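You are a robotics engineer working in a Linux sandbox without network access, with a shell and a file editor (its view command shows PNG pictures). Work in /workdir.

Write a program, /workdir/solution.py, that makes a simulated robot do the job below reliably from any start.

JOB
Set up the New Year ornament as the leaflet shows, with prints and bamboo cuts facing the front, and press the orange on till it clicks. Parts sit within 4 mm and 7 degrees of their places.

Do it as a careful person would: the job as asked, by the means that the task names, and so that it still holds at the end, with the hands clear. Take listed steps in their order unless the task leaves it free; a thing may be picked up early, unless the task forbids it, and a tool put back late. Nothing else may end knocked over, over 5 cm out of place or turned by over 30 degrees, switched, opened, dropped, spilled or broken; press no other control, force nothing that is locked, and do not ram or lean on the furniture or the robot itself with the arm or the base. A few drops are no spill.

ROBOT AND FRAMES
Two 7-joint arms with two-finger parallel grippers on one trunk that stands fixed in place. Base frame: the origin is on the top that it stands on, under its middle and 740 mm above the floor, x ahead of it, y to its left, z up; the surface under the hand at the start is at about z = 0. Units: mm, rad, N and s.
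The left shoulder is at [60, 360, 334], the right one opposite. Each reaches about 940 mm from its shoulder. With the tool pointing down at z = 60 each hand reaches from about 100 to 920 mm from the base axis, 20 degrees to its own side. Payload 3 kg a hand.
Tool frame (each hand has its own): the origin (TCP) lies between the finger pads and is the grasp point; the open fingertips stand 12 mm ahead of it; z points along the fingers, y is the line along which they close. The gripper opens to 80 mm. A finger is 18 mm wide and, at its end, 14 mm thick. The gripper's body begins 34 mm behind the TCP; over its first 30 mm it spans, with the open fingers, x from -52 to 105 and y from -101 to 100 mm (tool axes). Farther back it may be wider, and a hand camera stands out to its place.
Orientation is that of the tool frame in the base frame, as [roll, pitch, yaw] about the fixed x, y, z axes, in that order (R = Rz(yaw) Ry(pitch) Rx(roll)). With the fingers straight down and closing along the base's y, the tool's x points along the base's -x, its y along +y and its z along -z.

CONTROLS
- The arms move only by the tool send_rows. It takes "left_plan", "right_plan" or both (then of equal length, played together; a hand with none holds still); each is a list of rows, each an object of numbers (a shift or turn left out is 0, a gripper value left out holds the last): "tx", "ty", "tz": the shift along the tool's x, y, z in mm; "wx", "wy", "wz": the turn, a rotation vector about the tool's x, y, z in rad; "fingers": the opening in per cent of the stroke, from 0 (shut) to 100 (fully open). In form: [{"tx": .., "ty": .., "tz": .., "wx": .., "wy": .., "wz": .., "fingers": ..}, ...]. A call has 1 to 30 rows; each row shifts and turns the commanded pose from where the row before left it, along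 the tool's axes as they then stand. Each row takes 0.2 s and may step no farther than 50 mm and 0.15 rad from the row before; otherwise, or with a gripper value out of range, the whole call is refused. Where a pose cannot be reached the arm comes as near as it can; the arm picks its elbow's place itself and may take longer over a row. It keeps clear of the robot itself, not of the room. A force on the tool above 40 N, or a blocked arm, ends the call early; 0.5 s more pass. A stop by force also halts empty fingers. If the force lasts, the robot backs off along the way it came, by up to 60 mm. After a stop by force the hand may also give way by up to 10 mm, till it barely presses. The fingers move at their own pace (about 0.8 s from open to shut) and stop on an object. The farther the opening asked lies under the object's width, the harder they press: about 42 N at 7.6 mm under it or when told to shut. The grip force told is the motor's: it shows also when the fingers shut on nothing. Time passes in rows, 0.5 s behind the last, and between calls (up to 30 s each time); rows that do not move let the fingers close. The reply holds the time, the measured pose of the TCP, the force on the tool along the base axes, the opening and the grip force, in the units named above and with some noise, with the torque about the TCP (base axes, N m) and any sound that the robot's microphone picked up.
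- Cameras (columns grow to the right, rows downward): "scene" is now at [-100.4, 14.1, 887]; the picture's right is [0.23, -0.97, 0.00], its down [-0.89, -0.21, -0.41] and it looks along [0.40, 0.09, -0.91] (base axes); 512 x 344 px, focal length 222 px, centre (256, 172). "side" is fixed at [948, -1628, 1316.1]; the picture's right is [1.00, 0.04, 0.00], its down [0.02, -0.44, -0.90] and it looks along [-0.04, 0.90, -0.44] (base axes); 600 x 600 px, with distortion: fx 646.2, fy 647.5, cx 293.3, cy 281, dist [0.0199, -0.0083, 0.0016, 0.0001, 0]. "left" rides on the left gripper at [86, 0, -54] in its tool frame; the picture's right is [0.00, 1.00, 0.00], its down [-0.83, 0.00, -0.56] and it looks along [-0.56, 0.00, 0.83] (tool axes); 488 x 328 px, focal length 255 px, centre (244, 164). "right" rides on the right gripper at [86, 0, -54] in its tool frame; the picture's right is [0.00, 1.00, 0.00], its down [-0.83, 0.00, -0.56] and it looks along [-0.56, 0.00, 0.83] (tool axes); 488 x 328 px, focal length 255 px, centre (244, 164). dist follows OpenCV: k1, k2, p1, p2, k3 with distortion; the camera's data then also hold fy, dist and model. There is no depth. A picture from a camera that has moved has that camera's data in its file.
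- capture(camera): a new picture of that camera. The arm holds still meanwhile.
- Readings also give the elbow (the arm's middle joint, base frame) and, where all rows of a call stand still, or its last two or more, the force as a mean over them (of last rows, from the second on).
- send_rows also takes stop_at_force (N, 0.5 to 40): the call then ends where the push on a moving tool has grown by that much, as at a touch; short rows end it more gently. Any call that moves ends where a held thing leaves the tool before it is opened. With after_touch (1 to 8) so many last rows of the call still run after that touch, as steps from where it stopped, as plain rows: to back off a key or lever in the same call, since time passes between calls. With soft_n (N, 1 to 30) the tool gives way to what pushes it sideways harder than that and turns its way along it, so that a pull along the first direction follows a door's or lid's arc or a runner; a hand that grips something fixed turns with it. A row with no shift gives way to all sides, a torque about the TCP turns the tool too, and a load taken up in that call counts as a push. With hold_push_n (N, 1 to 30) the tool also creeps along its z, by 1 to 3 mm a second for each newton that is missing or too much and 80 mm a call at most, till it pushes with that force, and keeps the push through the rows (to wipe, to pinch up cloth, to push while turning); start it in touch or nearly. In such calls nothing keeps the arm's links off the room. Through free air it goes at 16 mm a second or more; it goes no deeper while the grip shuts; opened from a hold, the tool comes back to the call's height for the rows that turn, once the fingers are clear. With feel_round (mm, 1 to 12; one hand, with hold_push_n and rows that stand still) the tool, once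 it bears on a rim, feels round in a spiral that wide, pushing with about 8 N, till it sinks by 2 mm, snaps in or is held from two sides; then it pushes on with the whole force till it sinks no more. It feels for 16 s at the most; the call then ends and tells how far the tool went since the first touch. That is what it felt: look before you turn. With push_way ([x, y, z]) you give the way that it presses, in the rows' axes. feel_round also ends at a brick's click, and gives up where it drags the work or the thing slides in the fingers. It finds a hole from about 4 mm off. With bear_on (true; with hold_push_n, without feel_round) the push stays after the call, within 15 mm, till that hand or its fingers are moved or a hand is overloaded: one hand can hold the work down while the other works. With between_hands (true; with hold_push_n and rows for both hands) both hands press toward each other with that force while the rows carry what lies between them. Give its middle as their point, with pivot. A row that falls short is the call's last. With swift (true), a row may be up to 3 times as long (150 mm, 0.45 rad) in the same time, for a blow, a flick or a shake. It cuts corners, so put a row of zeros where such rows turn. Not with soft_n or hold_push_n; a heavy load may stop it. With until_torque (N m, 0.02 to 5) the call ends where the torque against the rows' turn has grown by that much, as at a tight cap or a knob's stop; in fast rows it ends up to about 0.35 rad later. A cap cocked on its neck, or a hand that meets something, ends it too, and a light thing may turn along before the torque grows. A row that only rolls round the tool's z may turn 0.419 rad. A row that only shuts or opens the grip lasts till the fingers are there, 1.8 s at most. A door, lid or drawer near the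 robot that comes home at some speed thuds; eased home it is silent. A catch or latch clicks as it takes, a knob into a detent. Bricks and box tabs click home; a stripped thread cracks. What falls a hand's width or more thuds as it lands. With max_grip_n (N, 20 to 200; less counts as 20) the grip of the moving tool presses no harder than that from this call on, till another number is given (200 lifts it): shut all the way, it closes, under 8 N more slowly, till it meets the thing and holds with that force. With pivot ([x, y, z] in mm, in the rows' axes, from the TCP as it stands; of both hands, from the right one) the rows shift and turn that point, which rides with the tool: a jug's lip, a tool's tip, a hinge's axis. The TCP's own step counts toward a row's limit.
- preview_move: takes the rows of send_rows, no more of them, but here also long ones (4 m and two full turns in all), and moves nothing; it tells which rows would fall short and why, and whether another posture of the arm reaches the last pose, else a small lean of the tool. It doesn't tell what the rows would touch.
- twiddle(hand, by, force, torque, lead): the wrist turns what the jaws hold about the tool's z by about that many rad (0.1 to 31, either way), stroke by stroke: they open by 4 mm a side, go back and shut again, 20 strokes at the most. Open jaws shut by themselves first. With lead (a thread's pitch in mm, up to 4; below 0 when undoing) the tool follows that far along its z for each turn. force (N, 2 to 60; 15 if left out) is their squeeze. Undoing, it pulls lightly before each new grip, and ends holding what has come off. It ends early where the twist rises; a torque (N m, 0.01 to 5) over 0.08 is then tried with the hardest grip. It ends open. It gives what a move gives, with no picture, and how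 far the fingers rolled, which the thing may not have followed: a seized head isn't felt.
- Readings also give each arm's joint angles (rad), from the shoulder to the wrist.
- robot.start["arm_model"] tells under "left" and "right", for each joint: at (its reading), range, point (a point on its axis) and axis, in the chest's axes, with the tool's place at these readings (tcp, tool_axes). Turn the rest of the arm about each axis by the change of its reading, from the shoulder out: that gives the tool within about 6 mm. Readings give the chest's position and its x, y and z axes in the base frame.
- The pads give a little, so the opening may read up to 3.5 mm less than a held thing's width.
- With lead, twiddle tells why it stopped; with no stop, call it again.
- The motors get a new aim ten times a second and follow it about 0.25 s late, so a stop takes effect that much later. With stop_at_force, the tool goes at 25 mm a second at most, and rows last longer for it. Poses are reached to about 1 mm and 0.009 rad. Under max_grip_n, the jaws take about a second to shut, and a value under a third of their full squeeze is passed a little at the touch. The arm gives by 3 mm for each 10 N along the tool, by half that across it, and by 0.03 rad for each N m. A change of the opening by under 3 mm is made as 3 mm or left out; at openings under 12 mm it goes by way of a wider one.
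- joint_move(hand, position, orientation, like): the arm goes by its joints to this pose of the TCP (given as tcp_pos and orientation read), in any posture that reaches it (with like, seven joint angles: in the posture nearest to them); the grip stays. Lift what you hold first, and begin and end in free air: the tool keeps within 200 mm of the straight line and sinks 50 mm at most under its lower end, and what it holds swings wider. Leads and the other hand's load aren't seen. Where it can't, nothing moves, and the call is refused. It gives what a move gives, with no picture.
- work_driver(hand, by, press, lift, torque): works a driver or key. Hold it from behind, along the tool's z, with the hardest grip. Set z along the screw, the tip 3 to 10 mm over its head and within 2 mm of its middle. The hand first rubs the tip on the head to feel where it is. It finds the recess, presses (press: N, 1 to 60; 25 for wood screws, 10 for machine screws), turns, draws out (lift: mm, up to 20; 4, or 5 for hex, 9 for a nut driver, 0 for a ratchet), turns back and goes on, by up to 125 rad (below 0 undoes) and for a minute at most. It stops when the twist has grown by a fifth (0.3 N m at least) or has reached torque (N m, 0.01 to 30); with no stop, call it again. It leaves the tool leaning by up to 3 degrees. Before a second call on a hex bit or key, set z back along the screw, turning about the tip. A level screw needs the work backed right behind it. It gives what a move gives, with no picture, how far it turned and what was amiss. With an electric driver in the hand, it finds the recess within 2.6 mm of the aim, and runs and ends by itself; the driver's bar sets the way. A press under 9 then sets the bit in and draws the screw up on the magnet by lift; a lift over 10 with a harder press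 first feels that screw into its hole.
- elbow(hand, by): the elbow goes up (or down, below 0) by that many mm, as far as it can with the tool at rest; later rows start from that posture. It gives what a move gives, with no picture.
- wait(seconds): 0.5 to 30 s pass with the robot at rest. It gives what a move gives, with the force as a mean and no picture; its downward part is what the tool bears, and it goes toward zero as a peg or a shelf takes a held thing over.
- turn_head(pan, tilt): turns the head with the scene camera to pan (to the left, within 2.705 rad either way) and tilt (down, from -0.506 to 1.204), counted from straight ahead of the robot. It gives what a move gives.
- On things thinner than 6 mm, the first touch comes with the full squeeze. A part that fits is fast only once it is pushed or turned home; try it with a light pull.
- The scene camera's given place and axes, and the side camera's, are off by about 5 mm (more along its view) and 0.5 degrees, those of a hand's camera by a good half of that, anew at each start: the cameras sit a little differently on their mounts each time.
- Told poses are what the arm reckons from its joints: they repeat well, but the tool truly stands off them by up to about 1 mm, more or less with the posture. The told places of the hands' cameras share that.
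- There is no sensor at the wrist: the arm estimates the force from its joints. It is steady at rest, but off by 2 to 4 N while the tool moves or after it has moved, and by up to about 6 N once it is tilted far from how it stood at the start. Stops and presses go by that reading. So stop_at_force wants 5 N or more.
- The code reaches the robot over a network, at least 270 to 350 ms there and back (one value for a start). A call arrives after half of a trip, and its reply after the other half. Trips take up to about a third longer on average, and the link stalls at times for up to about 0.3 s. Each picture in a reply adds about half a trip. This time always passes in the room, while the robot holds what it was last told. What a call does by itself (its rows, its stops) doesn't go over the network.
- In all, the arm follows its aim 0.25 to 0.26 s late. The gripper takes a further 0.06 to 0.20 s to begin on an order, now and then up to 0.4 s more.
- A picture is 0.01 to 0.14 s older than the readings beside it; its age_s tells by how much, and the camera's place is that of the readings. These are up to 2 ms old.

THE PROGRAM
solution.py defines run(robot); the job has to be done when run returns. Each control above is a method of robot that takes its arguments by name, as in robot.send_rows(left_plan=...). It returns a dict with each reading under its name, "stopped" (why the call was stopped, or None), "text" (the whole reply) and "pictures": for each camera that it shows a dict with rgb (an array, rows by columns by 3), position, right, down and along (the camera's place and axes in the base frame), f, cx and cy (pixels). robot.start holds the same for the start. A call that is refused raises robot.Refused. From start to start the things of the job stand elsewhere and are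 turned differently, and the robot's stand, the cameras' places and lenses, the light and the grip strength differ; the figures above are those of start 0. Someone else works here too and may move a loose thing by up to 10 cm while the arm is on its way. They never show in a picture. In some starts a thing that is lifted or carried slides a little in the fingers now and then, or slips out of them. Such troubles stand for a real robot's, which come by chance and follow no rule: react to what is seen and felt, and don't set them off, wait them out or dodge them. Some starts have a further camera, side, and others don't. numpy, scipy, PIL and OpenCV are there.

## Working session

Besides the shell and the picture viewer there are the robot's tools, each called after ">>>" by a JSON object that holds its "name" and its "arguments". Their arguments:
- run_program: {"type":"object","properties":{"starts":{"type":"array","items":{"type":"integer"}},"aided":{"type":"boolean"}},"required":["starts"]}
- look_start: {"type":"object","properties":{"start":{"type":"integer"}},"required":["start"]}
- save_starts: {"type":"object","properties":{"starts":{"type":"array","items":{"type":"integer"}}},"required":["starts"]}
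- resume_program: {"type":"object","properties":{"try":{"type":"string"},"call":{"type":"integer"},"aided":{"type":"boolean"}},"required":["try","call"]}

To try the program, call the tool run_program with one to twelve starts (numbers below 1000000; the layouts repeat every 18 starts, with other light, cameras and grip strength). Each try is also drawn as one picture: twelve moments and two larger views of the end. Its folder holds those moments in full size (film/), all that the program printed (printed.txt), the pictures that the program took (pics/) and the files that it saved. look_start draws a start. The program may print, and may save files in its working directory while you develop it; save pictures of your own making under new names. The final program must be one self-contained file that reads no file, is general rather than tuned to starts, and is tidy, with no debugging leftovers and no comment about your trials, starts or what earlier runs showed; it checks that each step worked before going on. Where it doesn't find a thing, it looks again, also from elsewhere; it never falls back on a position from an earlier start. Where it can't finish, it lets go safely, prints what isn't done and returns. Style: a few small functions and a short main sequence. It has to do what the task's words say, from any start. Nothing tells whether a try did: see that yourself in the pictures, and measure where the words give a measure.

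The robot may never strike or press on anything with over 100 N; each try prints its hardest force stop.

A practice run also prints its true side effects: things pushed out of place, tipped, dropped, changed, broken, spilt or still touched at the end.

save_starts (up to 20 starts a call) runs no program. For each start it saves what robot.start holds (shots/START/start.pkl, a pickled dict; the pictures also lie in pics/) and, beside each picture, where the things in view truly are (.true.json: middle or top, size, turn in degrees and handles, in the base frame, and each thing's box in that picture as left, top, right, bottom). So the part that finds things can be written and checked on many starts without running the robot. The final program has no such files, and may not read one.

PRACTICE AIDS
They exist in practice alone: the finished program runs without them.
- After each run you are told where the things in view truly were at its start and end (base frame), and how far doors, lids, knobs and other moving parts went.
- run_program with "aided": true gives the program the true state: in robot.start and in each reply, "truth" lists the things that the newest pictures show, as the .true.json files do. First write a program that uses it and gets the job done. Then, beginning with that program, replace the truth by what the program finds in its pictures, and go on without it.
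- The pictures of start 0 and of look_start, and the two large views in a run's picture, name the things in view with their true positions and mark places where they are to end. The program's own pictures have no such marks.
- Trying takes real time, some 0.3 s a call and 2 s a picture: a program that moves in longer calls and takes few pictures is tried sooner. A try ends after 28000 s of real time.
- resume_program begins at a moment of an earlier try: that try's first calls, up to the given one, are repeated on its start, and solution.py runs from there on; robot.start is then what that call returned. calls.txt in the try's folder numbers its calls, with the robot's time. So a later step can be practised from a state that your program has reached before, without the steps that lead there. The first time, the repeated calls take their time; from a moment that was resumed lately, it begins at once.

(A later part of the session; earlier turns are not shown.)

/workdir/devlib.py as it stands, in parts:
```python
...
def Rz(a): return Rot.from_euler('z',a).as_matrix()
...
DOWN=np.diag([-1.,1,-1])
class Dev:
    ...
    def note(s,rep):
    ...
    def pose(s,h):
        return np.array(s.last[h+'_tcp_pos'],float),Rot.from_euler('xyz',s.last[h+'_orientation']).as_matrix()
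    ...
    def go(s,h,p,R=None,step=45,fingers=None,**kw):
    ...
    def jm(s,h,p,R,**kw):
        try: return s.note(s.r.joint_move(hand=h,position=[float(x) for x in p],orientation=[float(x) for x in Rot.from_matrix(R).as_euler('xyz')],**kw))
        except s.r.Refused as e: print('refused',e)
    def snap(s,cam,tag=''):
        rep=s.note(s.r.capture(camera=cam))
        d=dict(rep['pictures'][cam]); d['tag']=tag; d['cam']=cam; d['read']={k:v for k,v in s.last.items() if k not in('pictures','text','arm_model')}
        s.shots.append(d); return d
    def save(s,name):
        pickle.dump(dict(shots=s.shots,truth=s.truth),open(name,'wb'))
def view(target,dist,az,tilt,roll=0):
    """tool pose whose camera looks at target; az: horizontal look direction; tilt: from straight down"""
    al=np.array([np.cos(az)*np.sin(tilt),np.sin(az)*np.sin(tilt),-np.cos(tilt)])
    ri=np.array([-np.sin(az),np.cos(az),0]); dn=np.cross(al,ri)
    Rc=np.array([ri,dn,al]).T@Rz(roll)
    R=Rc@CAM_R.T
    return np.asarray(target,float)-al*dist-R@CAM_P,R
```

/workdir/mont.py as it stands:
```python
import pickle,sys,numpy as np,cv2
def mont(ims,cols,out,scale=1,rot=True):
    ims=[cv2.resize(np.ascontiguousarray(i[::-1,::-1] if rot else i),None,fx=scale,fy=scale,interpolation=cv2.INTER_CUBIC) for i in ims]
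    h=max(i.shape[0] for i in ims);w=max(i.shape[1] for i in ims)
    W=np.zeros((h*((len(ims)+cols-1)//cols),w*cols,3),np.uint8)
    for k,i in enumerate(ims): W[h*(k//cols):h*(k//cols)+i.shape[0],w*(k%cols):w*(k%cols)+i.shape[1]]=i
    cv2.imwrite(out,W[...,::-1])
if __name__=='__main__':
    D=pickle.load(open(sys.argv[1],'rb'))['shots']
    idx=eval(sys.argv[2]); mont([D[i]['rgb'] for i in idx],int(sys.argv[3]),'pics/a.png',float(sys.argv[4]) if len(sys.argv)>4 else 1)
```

View /workdir/pics/a.png

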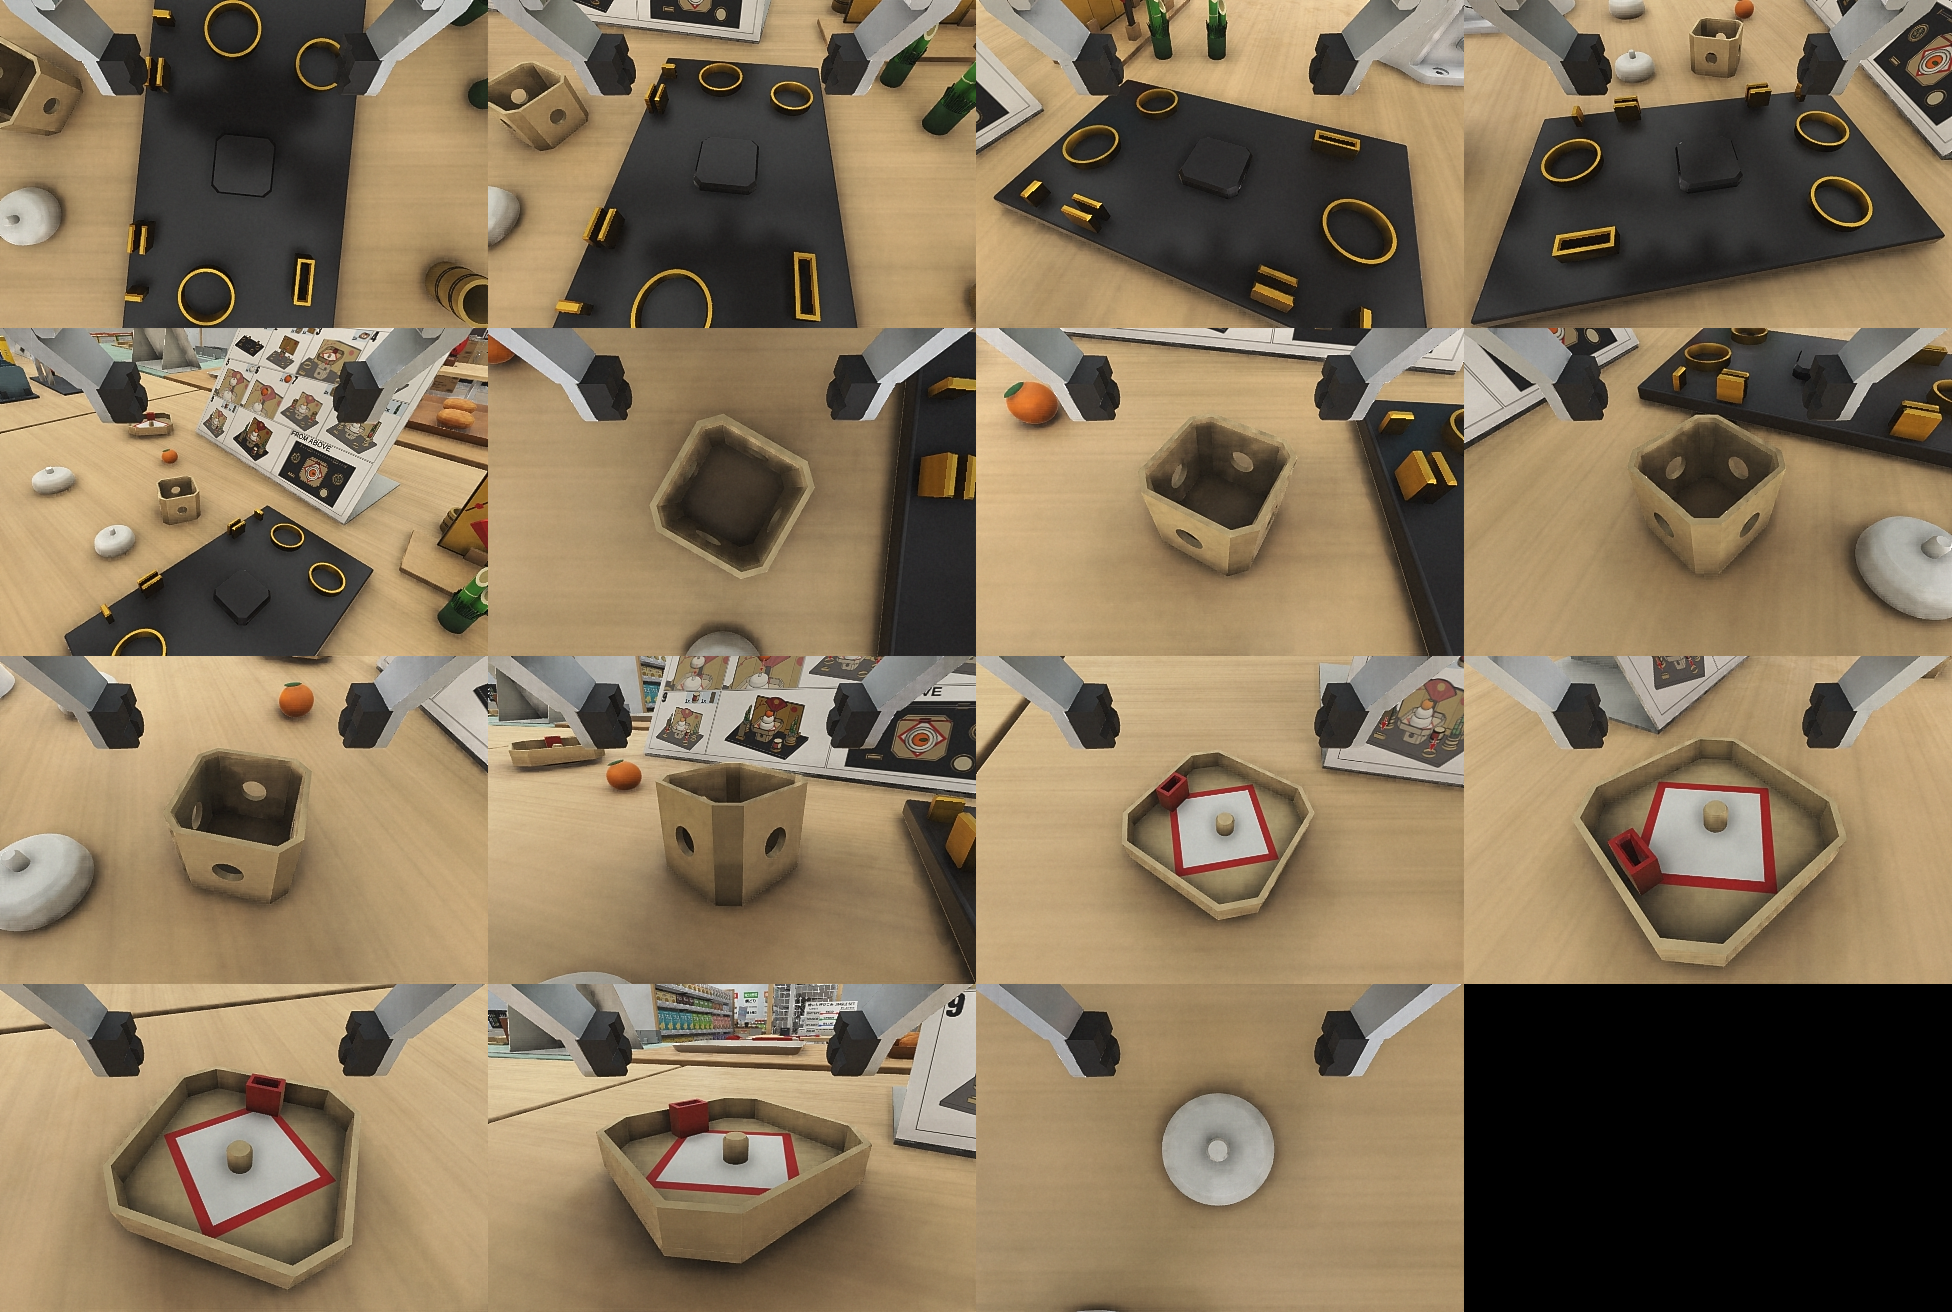

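View /workdir/runs/005_start12/film.png

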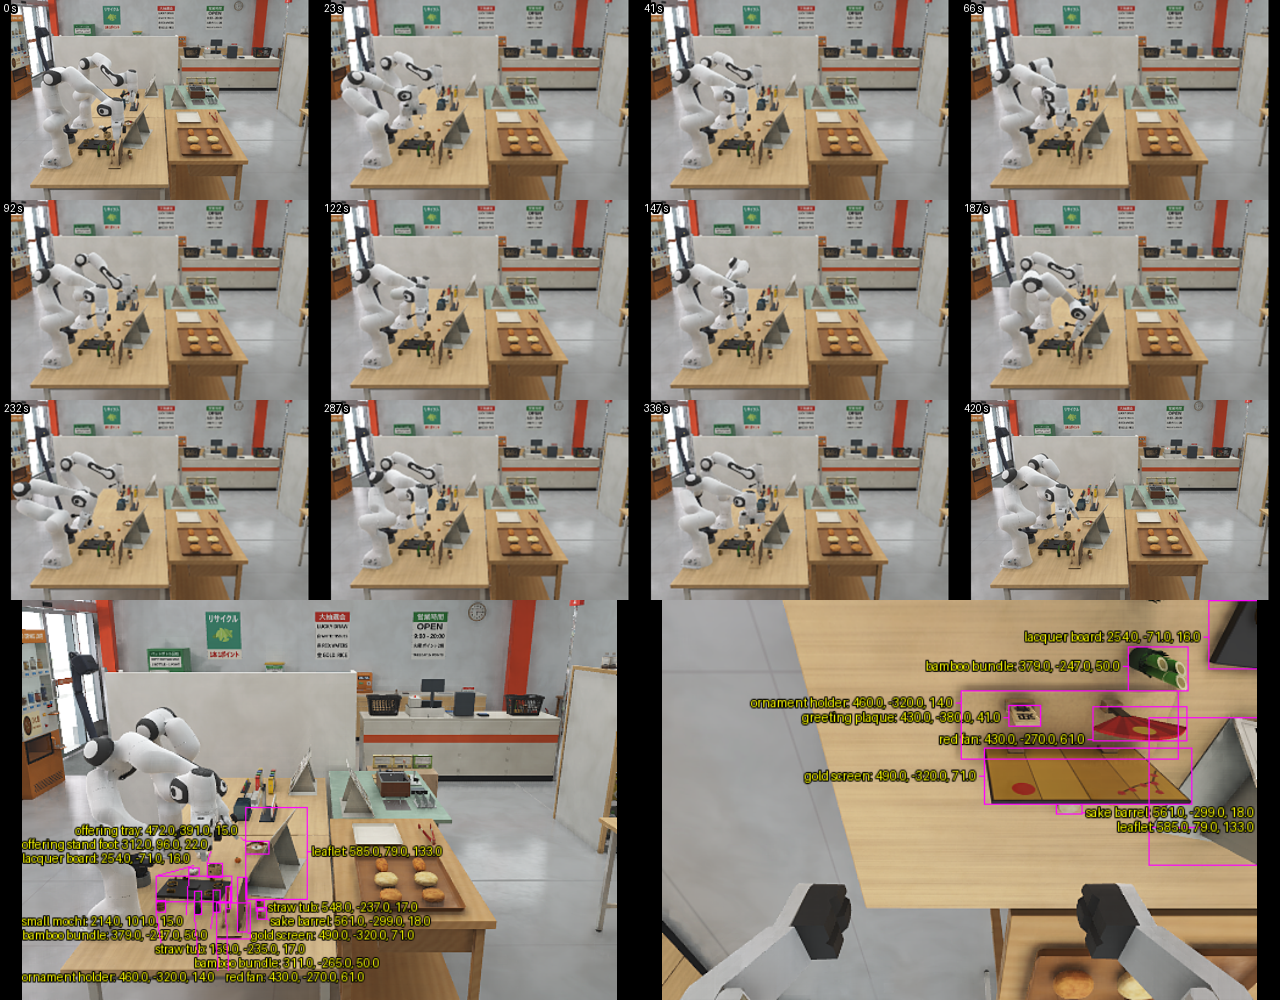

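```bash
cd /workdir; python mont.py runs/005_start12/ex1.pkl "[20,23,25,26,27,34,35,36,39,40,42,47,48,55,56,59]" 4 1
```

```text
(no output)
```

View /workdir/pics/a.png

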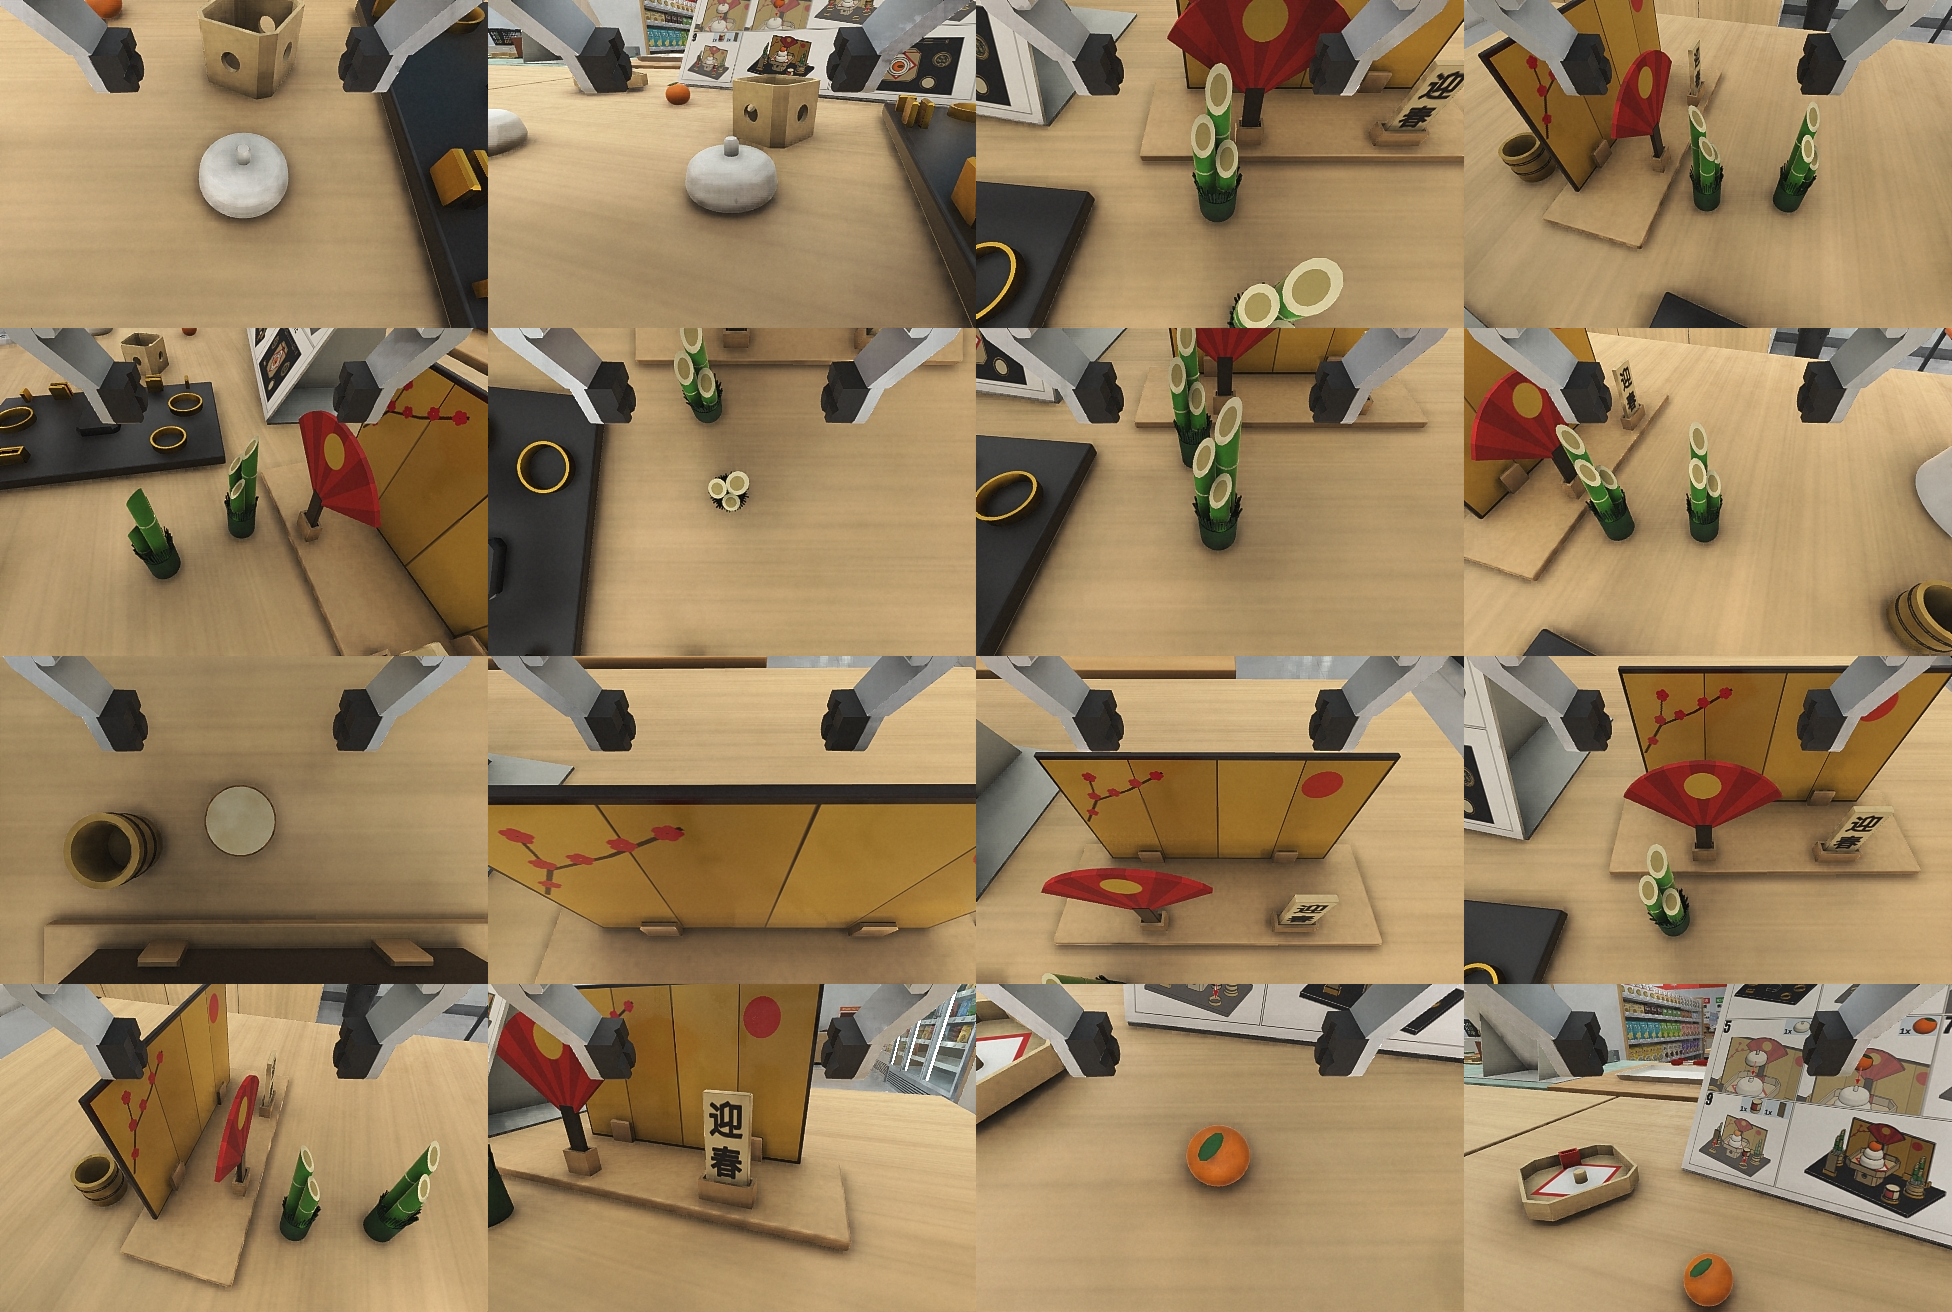

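```bash
cd /workdir; cat > calib.py <<'E'
import pickle,sys,numpy as np,cv2
from scipy.optimize import least_squares
from scipy.spatial.transform import Rotation as Rot
def camR(d): 
    R=np.array([d['right'],d['down'],d['along']]).T
    u,s,v=np.linalg.svd(R); return u@v
def calib(shots,verbose=True):
    sift=cv2.SIFT_create(3000,contrastThreshold=.02)
    F=[]
    for d in shots:
        g=cv2.cvtColor(d['rgb'],cv2.COLOR_RGB2GRAY)
        m=np.full(g.shape,255,np.uint8); m[222:,:170]=0; m[222:,320:]=0
        k,de=sift.detectAndCompute(g,m); F.append((np.array([p.pt for p in k]),de))
    bf=cv2.BFMatcher(); M=[]
    Rs=np.array([camR(d) for d in shots]); Ps=np.array([d['position'] for d in shots])
    for i in range(len(shots)):
        for j in range(i):
            if np.linalg.norm(Ps[i]-Ps[j])<20: continue
            for a,b in bf.knnMatch(F[i][1],F[j][1],k=2):
                if a.distance<.7*b.distance: M.append((i,j,*F[i][0][a.queryIdx],*F[j][0][a.trainIdx]))
    M=np.array(M); I=M[:,0].astype(int);J=M[:,1].astype(int)
    def res(x,free=False):
        dR=Rot.from_rotvec(x[3:6]).as_matrix(); f=255.2+x[6]
        R=Rs@dR; P=Ps+Rs@x[:3]
        def ray(uv,k):
            r=np.c_[(uv-[243.5+x[7],163.5+x[8]])/f,np.ones(len(uv))]; r=np.einsum('nij,nj->ni',R[k],r); return r/np.linalg.norm(r,axis=1)[:,None]
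        a=ray(M[:,2:4],I);b=ray(M[:,4:6],J); t=P[J]-P[I]; t/=np.linalg.norm(t,axis=1)[:,None]
        e=np.einsum('ni,ni->n',np.cross(a,b),t)/np.sqrt((np.cross(a,t)**2).sum(1)+(np.cross(b,t)**2).sum(1))*f
        return e
    x=np.zeros(9)
    for th in(8,3,1.5,1):
        ok=abs(res(x))<th
        x[:6]=least_squares(lambda y:res(np.r_[y,0,0,0])[ok],x[:6],loss='soft_l1',f_scale=.3).x
    if verbose:
        print(len(M),ok.sum(),'rms',res(x)[ok].std(),x[:3].round(2),np.degrees(x[3:6]).round(3))
        y=least_squares(lambda y:res(y)[ok],x,loss='soft_l1',f_scale=.3).x; print('  free',res(y)[ok].std(),y[:3].round(2),np.degrees(y[3:6]).round(3),y[6:].round(2))
    return x[:6]
if __name__=='__main__':
    D=pickle.load(open(sys.argv[1],'rb'))
    D['cal']={}
    for h in('left','right'):
        S=[d for d in D['shots'] if d['cam']==h]
        if len(S)<3: continue
        x=D['cal'][h]=calib(S)
        for d in S:
            R=camR(d); d['P']=d['position']+R@x[:3]; d['R']=R@Rot.from_rotvec(x[3:]).as_matrix()
    pickle.dump(D,open(sys.argv[1],'wb'))
E
python calib.py runs/005_start12/ex1.pkl
python - <<'E'
import pickle,numpy as np
from scipy.spatial.transform import Rotation as Rot
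from calib import camR
D=pickle.load(open('/workdir/runs/005_start12/ex1.pkl','rb'))
for d in D['shots'][::4]:
    h=d['cam'];R=Rot.from_euler('xyz',d['read'][h+'_orientation']).as_matrix()
    print(h,(R.T@(d['position']-d['read'][h+'_tcp_pos'])).round(2),np.degrees(Rot.from_matrix(R.T@camR(d)).as_euler('xyz')).round(2))
E
```

```text
1410 344 rms 0.4317269793701194 [-0.8   4.52  2.64] [0.532 0.039 0.095]
  free 0.4176780131882133 [-0.74  4.29  2.76] [-0.155  0.117 -0.005] [1.09 0.57 3.48]
3796 877 rms 0.403649012120774 [-0.91  0.76 -2.78] [ 0.184 -0.023 -0.006]
  free 0.4026201782014202 [-1.02  0.83 -2.83] [ 0.09  -0.08   0.004] [ 0.04 -0.39  0.52]
right [ 85.98  -0.48 -55.2 ] [-34.38   0.15  90.01]
right [ 85.84  -0.24 -55.47] [-34.23   0.09  89.98]
left [ 8.659e+01 -2.000e-02 -5.397e+01] [-3.427e+01  3.000e-02  9.005e+01]
left [ 86.83   0.14 -53.44] [-34.34  -0.    90.09]
left [ 8.660e+01  3.000e-02 -5.371e+01] [-3.420e+01  7.000e-02  9.001e+01]
left [ 86.73   0.13 -53.21] [-3.429e+01  5.000e-02  9.007e+01]
right [ 86.15  -0.27 -55.12] [-34.31   0.14  90.03]
right [ 85.75  -0.   -55.23] [-3.430e+01  6.000e-02  9.003e+01]
right [ 86.05  -0.18 -55.09] [-3.423e+01  8.000e-02  8.999e+01]
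right [ 85.97  -0.8  -54.86] [-3.414e+01  4.000e-02  9.001e+01]
right [ 8.605e+01  2.000e-02 -5.516e+01] [-3.434e+01  9.000e-02  9.009e+01]
right [ 85.65  -0.14 -54.73] [-3.435e+01  3.000e-02  9.003e+01]
right [ 86.    -0.23 -55.18] [-3.416e+01  5.000e-02  9.006e+01]
right [ 86.31  -0.19 -56.01] [-34.32   0.14  90.01]
left [ 8.690e+01  5.000e-02 -5.371e+01] [-3.434e+01  6.000e-02  9.012e+01]
```

```bash
cd /workdir; cat > ortho.py <<'E'
import pickle,sys,numpy as np,cv2
from devlib import Rz
def proj(d,X):
    q=(X-d['P'])@d['R']; return q[...,:2]/q[...,2:]*255.2+[243.5,163.5]
def ortho(d,T,o,a,b,ra,rb,s=8,grid=10):
    """plane o + a*u + b*v in the part frame T=(x,y,yaw)"""
    u=np.arange(ra[0],ra[1],1/s); v=np.arange(rb[1],rb[0],-1/s)
    U,V=np.meshgrid(u,v); X=np.array(o,float)+U[...,None]*np.array(a)+V[...,None]*np.array(b)
    X=X@Rz(np.radians(T[2])).T+[T[0],T[1],0]
    uv=proj(d,X).astype(np.float32); im=cv2.remap(d['rgb'],uv[...,0],uv[...,1],cv2.INTER_CUBIC)
    im=(255*(im/255.)**.8).astype(np.uint8)
    o2=im.copy()
    for g in range(int(np.ceil(ra[0]/grid))*grid,int(ra[1]),grid):
        x=int(round((g-ra[0])*s)); cv2.line(o2,(x,0),(x,im.shape[0]),(0,255,255),1); cv2.putText(im,str(g),(x+2,12),0,.4,(0,255,255),1); cv2.putText(o2,str(g),(x+2,12),0,.4,(0,255,255),1)
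    for g in range(int(np.ceil(rb[0]/grid))*grid,int(rb[1]),grid):
        y=int(round((rb[1]-g)*s)); cv2.line(o2,(0,y),(im.shape[1],y),(0,255,255),1); cv2.putText(im,str(g),(2,y-2),0,.4,(0,255,255),1); cv2.putText(o2,str(g),(2,y-2),0,.4,(0,255,255),1)
    return cv2.addWeighted(im,.65,o2,.35,0)
def TT(D,k): t=D['truth'][k]; return (t['centre'][0],t['centre'][1],t['yaw'])
E
python - <<'E'
from ortho import *
from mont import mont
D=pickle.load(open('/workdir/runs/005_start12/ex1.pkl','rb'));S=D['shots']
T=TT(D,'lacquer board')
mont([ortho(S[i],T,(0,0,20),(1,0,0),(0,1,0),(-145,145),(-90,90),3.3) for i in (0,1,2,3)],2,'pics/a.png',1,False)
E
```

```text
(no output)
```

View /workdir/pics/a.png

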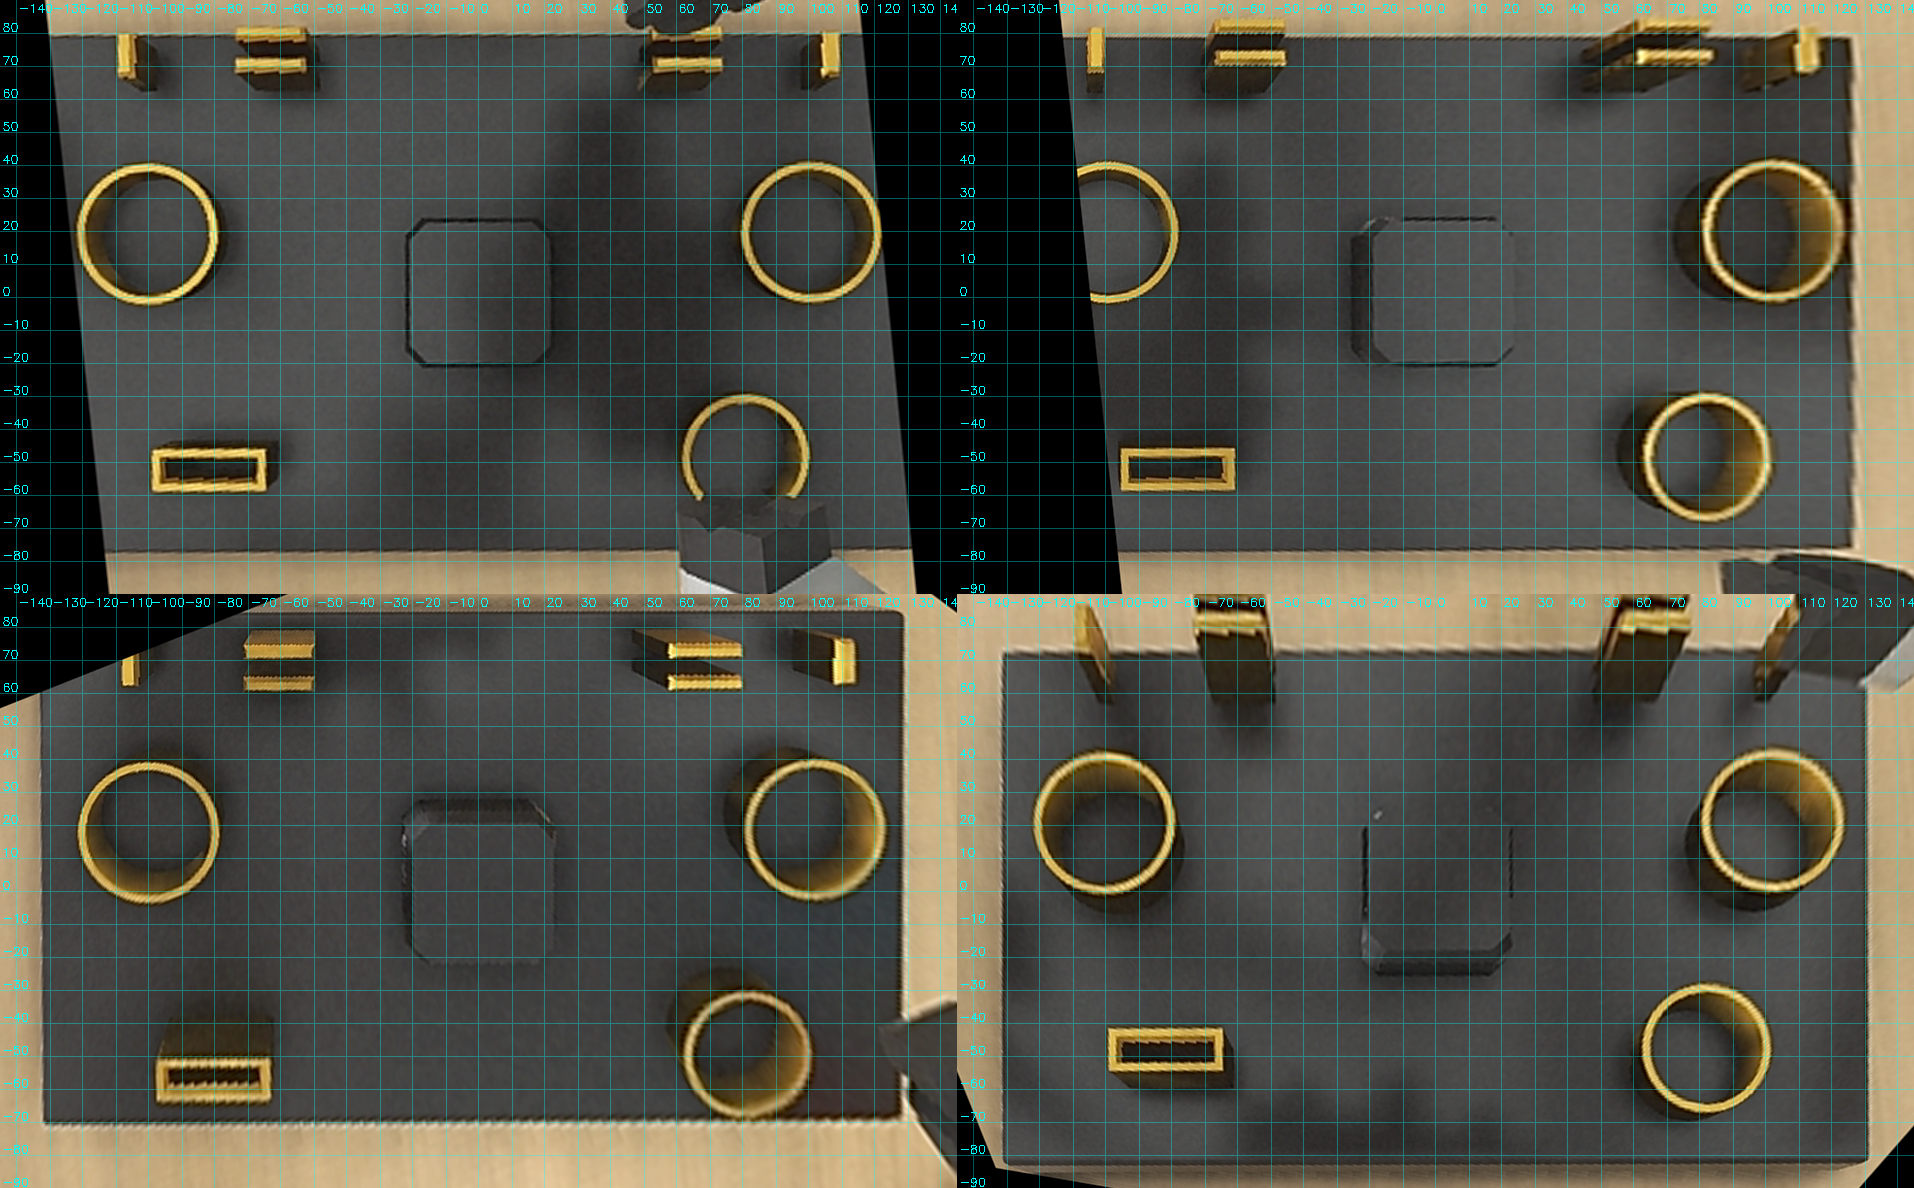

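```bash
cd /workdir; cat > kin.py <<'E'
import numpy as np
from scipy.spatial.transform import Rotation as Rot
class Arm:
    def __init__(s,start,h):
        m=start['arm_model'][h]; s.h=h
        C=np.array(start['chest axes']).T; o=np.array(start['chest position'])
        s.at=np.array(m['at']); s.lim=np.array(m['range'])
        s.pt=np.array(m['point'])@C.T+o; s.ax=np.array(m['axis'])@C.T; s.ax/=np.linalg.norm(s.ax,axis=1)[:,None]
        s.tcp=C@m['tcp']+o; s.R=Rot.from_matrix(C@np.array(m['tool_axes']).T).as_matrix()
    def fk(s,q):
        q=np.atleast_2d(q); n=len(q); R=np.tile(np.eye(3),(n,1,1)); t=np.zeros((n,3)); P=[];A=[]
        for j in range(7):
            P.append(R@s.pt[j]+t); A.append(R@s.ax[j])
            R=R@Rot.from_rotvec(np.outer(q[:,j]-s.at[j],s.ax[j])).as_matrix(); t=P[-1]-R@s.pt[j]
        return R@s.tcp+t,R@s.R,np.stack(P,1),np.stack(A,1)
    def ik(s,p,R,q0,it=60):
        q=np.array(np.atleast_2d(q0),float); lo,hi=s.lim[:,0]+.06,s.lim[:,1]-.06
        mid=s.lim.mean(1); half=(s.lim[:,1]-s.lim[:,0])/2
        for k in range(it):
            x,Q,P,A=s.fk(q)
            e=np.c_[(p-x)/300,Rot.from_matrix(R@Q.transpose(0,2,1)).as_rotvec()]
            J=np.concatenate([np.cross(A,x[:,None]-P)/300,A],2).transpose(0,2,1)
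            Ji=J.transpose(0,2,1)@np.linalg.inv(J@J.transpose(0,2,1)+np.eye(6)*(.003 if k<it-8 else 1e-5))
            u=(q-mid)/half
            g=-(u**7*1.0+u*[.1,0,.3,0,.1,0,0])*(k<it-8)
            dq=np.einsum('nij,nj->ni',Ji,e-np.einsum('nij,nj->ni',J,g))+g
            dq*=np.minimum(1,.4/np.maximum(abs(dq).max(1),1e-9))[:,None]
            q=np.clip(q+dq,lo,hi)
        x,Q,P,A=s.fk(q)
        err=np.linalg.norm(p-x,axis=1)+300*Rot.from_matrix(R@Q.transpose(0,2,1)).magnitude()
        u=(q-mid)/half
        return q,err,(u**8/8+u*u*[.05,0,.15,0,.05,0,0]).sum(1)
    def best(s,p,R):
        rng=np.random.default_rng(0)
        q0=np.array([0,0,0,2.3,0,1,-.8])+rng.uniform(-1,1,(24,7))*[1,.5,1,.5,1.2,.8,2.5]
        q,e,c=s.ik(p,R,q0); c=np.where(e<1,c,9)
        i=c.argmin(); return (q[i] if c[i]<9 else None)
E
cat >> devlib.py <<'E'
from kin import Arm
def jgo(d,h,p,R):
    if not hasattr(d,'arm'): d.arm={k:Arm(d.r.start,k) for k in('left','right')}
    q=d.arm[h].best(np.asarray(p,float),R)
    if q is None: print('no ik',h,p); return False
    t=d.last['clock']
    rep=d.jm(h,p,R,like=[float(x) for x in q])
    if rep is None: return False
    print('jm',h,np.round(p),'dq',np.abs(q-d.last[h+'_joint angles']).max().round(3),'err',np.linalg.norm(d.pose(h)[0]-p).round(1),'t',round(d.last['clock']-t,1),rep['stopped'])
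    return True
def settle(d,h): d.note(d.r.wait(seconds=.5))
def hand_pts():
    g=[]
    for x in np.linspace(-52,105,9):
        for y in np.linspace(-101,101,11):
            if x>40 and abs(y)>35: continue
            for z in (-34,-64,-100): g.append((x,y,z))
    for y in(-54,-40,40,54):
        for z in(12,-10):
            for x in(-10,10): g.append((x,y,z))
    for x in(-55,0,55):
        for y in(-55,0,55):
            for z in (-140,-200,-260,-330): g.append((x,y,z))
    return np.array(g,float)
HP=hand_pts()
def clear(d,p,R,m=10):
    P=HP@R.T+p
    if P[:,2].min()<m: return False
    for k,t in d.truth.items():
        q=(P-t['centre'])@Rz(np.radians(t['yaw']))
        if (np.all(abs(q)<np.array(t['size'])/2+m,1)).any(): return False
    return True
def look(d,h,tgt,dist,az,tilt,tag,hi=260):
    for dd in range(0,90,10):
        p,R=view(tgt,dist+dd,az,np.radians(tilt))
        if all(clear(d,p+[0,0,z],R) for z in (0,30,60,100,150,200)): break
    else: return
    if not hasattr(d,'arm'): d.arm={k:Arm(d.r.start,k) for k in('left','right')}
    if d.arm[h].best(p,R) is None: return
    q,Q=d.pose(h)
    if q[2]<hi-5: d.go(h,[q[0],q[1],hi])
    if not jgo(d,h,np.array([p[0],p[1],max(p[2],hi)]),R): return
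    d.go(h,p,R); settle(d,h); d.snap(h,tag)
def frame(t):
    return np.array([t['centre'][0],t['centre'][1],0.]),Rz(np.radians(t['yaw']))
E
cat > solution.py <<'E'
import sys,os
sys.path.insert(0,'/workdir')
from devlib import *
def run(robot):
    d=Dev(robot)
    jgo(d,'left',[400,400,330],DOWN); jgo(d,'right',[400,-450,330],DOWN)
    for h in('left','right'):
        p,R=view([400,300 if h=='left' else -200,0],450,0,0); jgo(d,h,p,R); settle(d,h); d.snap(h,'survey')
    jgo(d,'left',[400,400,330],DOWN); jgo(d,'right',[400,-450,330],DOWN)
    o,B=frame(d.truth['lacquer board'])
    for loc in[(-60,70,25),(60,70,25),(100,0,20),(-90,-20,20),(0,0,20)]:
        for az,tilt in[(0,0),(0,45),(-1.5,45),(1.5,45)]:
            look(d,'right',o+B@loc,125,az,tilt,'lacquer board')
    for k in('sake barrel','straw tub0','straw tub1','bamboo bundle0','bamboo bundle1','red fan','greeting plaque'):
        c=np.array(d.truth[k]['centre'])
        for az,tilt in[(0,0),(0,55),(-1.3,55),(1.3,55),(-2.3,50),(2.3,50),(0,80)]:
            look(d,'right',c,120,az,tilt,k)
    q,Q=d.pose('right'); d.go('right',[q[0],q[1],330]); jgo(d,'right',[400,-450,330],DOWN)
    # gripper
    for yaw in(0,np.pi/2,-np.pi/2,-np.pi):
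        jgo(d,'left',[400,130,380],Rz(yaw)@DOWN)
        for f in (100,0):
            d.note(robot.send_rows(left_plan=[{'fingers':f}]))
            p,R=view([400,130,450],280,np.pi/2,np.radians(90)); jgo(d,'right',p,R); settle(d,'right'); d.snap('right','grip'); d.snap('left','own')
    p,R=view([400,130,400],200,np.pi/2,np.radians(110)); jgo(d,'right',p,R); settle(d,'right'); d.snap('right','grip')
    d.save('ex1.pkl')
E
```

```text
(no output)
```

>>> {"name": "run_program", "arguments": {"starts": [4], "aided": true}}

```text
start 4: the program ran to its end; ended at 509 s after 287 calls; force stops 0; side effects: none; picture: runs/006_start4/film.png
truly, at the start (base frame, mm): lacquer board middle [353.0, 9.0, 16.0], turned -87.0 degrees; offering stand foot middle [507.0, 78.0, 22.0], turned -170.0 degrees; offering tray middle [195.0, 221.0, 15.0], turned 91.0 degrees; large mochi middle [373.0, 398.0, 17.0], turned 150.0 degrees; small mochi middle [192.0, 66.0, 15.0], turned -141.0 degrees; straw tub middle [164.0, -22.0, 17.0], turned -158.0 degrees; bamboo bundle middle [330.0, -242.0, 50.0], turned -43.0 degrees; straw tub middle [233.0, -364.0, 17.0], turned 155.0 degrees; bamboo bundle middle [446.0, -254.0, 50.0], turned -94.0 degrees; sake barrel middle [392.0, -361.0, 18.0], turned -64.0 degrees; gold screen middle [579.0, -316.0, 71.0], turned -78.0 degrees; red fan middle [510.0, -280.0, 61.0], turned -78.0 degrees; greeting plaque middle [533.0, -387.0, 41.0], turned -78.0 degrees; leaflet middle [672.0, 174.0, 133.0], turned -87.0 degrees; ornament holder middle [550.0, -322.0, 14.0], turned -78.0 degrees
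truly, at the end (base frame, mm): lacquer board middle [353.0, 9.0, 16.0], turned -87.0 degrees; offering stand foot middle [507.0, 78.0, 22.0], turned -170.0 degrees; offering tray middle [195.0, 221.0, 15.0], turned 91.0 degrees; large mochi middle [373.0, 398.0, 17.0], turned 150.0 degrees; small mochi middle [192.0, 66.0, 15.0], turned -141.0 degrees; straw tub middle [164.0, -22.0, 17.0], turned -158.0 degrees; bamboo bundle middle [330.0, -242.0, 50.0], turned -43.0 degrees; straw tub middle [233.0, -364.0, 17.0], turned 155.0 degrees; bamboo bundle middle [446.0, -254.0, 50.0], turned -94.0 degrees; sake barrel middle [392.0, -361.0, 18.0], turned -64.0 degrees; gold screen middle [579.0, -316.0, 71.0], turned -78.0 degrees; red fan middle [510.0, -280.0, 61.0], turned -78.0 degrees; greeting plaque middle [533.0, -387.0, 41.0], turned -78.0 degrees; toy orange middle [445.0, 335.0, 12.0], turned -91.0 degrees; leaflet middle [672.0, 174.0, 133.0], turned -87.0 degrees
ight [164. -23. 260.] dq 0.051 err 0.4 t 7.2 None
jm right [164. -21. 260.] dq 0.032 err 0.7 t 4.8 None
jm right [160. -26. 260.] dq 0.002 err 0.5 t 3.9 None
jm right [160. -18. 260.] dq 0.029 err 0.4 t 2.8 None
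refused it found no way there; nothing moved
jm right [ 274. -364.  260.] dq 0.003 err 0.5 t 3.6 None
no ik right [ 233.33555105 -365.20868927  260.        ]
no ik right [ 233.33555105 -362.79131073  260.        ]
no ik right [ 229.3348104 -359.8978698  260.       ]
jm right [ 371. -242.  260.] dq 0.01 err 0.6 t 2.7 None
no ik right [ 331.25440196 -242.          260.        ]
jm right [ 330. -243.  260.] dq 0.028 err 0.8 t 2.8 None
no ik right [ 330.33555105 -240.79131073  260.        ]
jm right [ 326. -246.  260.] dq 0.03 err 0.5 t 7.1 None
jm right [ 326. -238.  260.] dq 0.003 err 0.5 t 2.9 None
jm right [ 487. -254.  260.] dq 0.043 err 0.5 t 4.3 None
jm right [ 423. -254.  260.] dq 0.02 err 0.6 t 2.6 None
jm right [ 438. -224.  260.] dq 0.03 err 0.6 t 4.0 None
jm right [ 440. -276.  260.] dq 0.031 err 0.2 t 4.9 None
jm right [ 447. -252.  260.] dq 0.029 err 0.6 t 3.8 None
jm right [ 478. -290.  260.] dq 0.017 err 0.6 t 3.7 None
jm right [ 358. -254.  260.] dq 0.013 err 0.7 t 3.9 None
short right [ 358. -254.  107.] 105.7 0.002
jm right [ 551. -280.  260.] dq 0.024 err 0.3 t 4.0 None
jm right [ 478. -280.  260.] dq 0.01 err 0.9 t 2.8 None
jm right [ 493. -218.  260.] dq 0.03 err 0.6 t 3.3 None
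jm right [ 506. -295.  260.] dq 0.034 err 0.2 t 4.9 None
jm right [ 547. -238.  260.] dq 0.016 err 0.3 t 4.0 None
jm right [ 547. -322.  260.] dq 0.039 err 0.2 t 3.8 None
jm right [ 493. -387.  260.] dq 0.003 err 0.5 t 4.2 None
jm right [ 529. -402.  260.] dq 0.031 err 1.0 t 3.6 None
jm right [ 454. -387.  260.] dq 0.01 err 0.8 t 3.3 None
jm right [ 400 -450  330] dq 0.002 err 0.8 t 2.9 None
jm left [400 130 380] dq 0.006 err 0.9 t 2.7 None
jm right [400. -57. 491.] dq 0.01 err 0.9 t 3.0 None
jm right [400. -57. 491.] dq 0.01 err 0.8 t 1.1 None
jm left [400 130 380] dq 0.045 err 0.6 t 4.1 None
jm right [400. -57. 491.] dq 0.01 err 0.8 t 1.1 None
jm right [400. -57. 491.] dq 0.01 err 0.8 t 1.1 None
jm left [400 130 380] dq 0.006 err 0.3 t 5.6 None
jm right [400. -57. 491.] dq 0.01 err 0.8 t 1.2 None
jm right [400. -57. 491.] dq 0.01 err 0.8 t 1.1 None
jm left [400 130 380] dq 0.026 err 0.3 t 4.3 None
jm right [400. -57. 491.] dq 0.01 err 0.8 t 1.1 None
jm right [400. -57. 491.] dq 0.01 err 0.8 t 1.1 None
jm right [400.  16. 402.] dq 0.012 err 0.7 t 3.9 None
```

```bash
cd /workdir; python calib.py runs/006_start4/ex1.pkl; python -c "
import pickle
D=pickle.load(open('runs/006_start4/ex1.pkl','rb'))['shots']
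print([(i,d['tag'][:12]) for i,d in enumerate(D)])
print([i for i,d in enumerate(D) if d['tag']=='grip'])
from mont import mont
mont([d['rgb'] for d in D if d['tag']=='grip']+[d['rgb'] for d in D if d['tag']=='own'][:2]+[D[0]['rgb']],3,'pics/a.png',1.3)
"
```

```text
2221 1225 rms 0.30573483441017135 [-1.3   0.8  -0.59] [-0.062  0.103  0.017]
  free 0.30384566140370517 [-1.43  0.83  0.91] [-0.072  0.101 -0.021] [-0.8  -0.19  0.17]
7478 614 rms 0.3885124804200845 [-0.12 -2.47 -3.81] [-0.079 -0.231  0.105]
  free 0.3817902804668443 [-0.14 -2.46 -4.19] [-0.16  -0.089  0.095] [0.55 0.69 0.42]
[(0, 'survey'), (1, 'survey'), (2, 'lacquer boar'), (3, 'lacquer boar'), (4, 'lacquer boar'), (5, 'lacquer boar'), (6, 'lacquer boar'), (7, 'lacquer boar'), (8, 'lacquer boar'), (9, 'lacquer boar'), (10, 'lacquer boar'), (11, 'lacquer boar'), (12, 'lacquer boar'), (13, 'lacquer boar'), (14, 'lacquer boar'), (15, 'lacquer boar'), (16, 'lacquer boar'), (17, 'sake barrel'), (18, 'sake barrel'), (19, 'sake barrel'), (20, 'straw tub0'), (21, 'straw tub0'), (22, 'straw tub0'), (23, 'straw tub0'), (24, 'straw tub0'), (25, 'straw tub0'), (26, 'straw tub1'), (27, 'bamboo bundl'), (28, 'bamboo bundl'), (29, 'bamboo bundl'), (30, 'bamboo bundl'), (31, 'bamboo bundl'), (32, 'bamboo bundl'), (33, 'bamboo bundl'), (34, 'bamboo bundl'), (35, 'bamboo bundl'), (36, 'bamboo bundl'), (37, 'bamboo bundl'), (38, 'red fan'), (39, 'red fan'), (40, 'red fan'), (41, 'red fan'), (42, 'red fan'), (43, 'red fan'), (44, 'greeting pla'), (45, 'greeting pla'), (46, 'greeting pla'), (47, 'grip'), (48, 'own'), (49, 'grip'), (50, 'own'), (51, 'grip'), (52, 'own'), (53, 'grip'), (54, 'own'), (55, 'grip'), (56, 'own'), (57, 'grip'), (58, 'own'), (59, 'grip'), (60, 'own'), (61, 'grip'), (62, 'own'), (63, 'grip')]
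[47, 49, 51, 53, 55, 57, 59, 61, 63]
```

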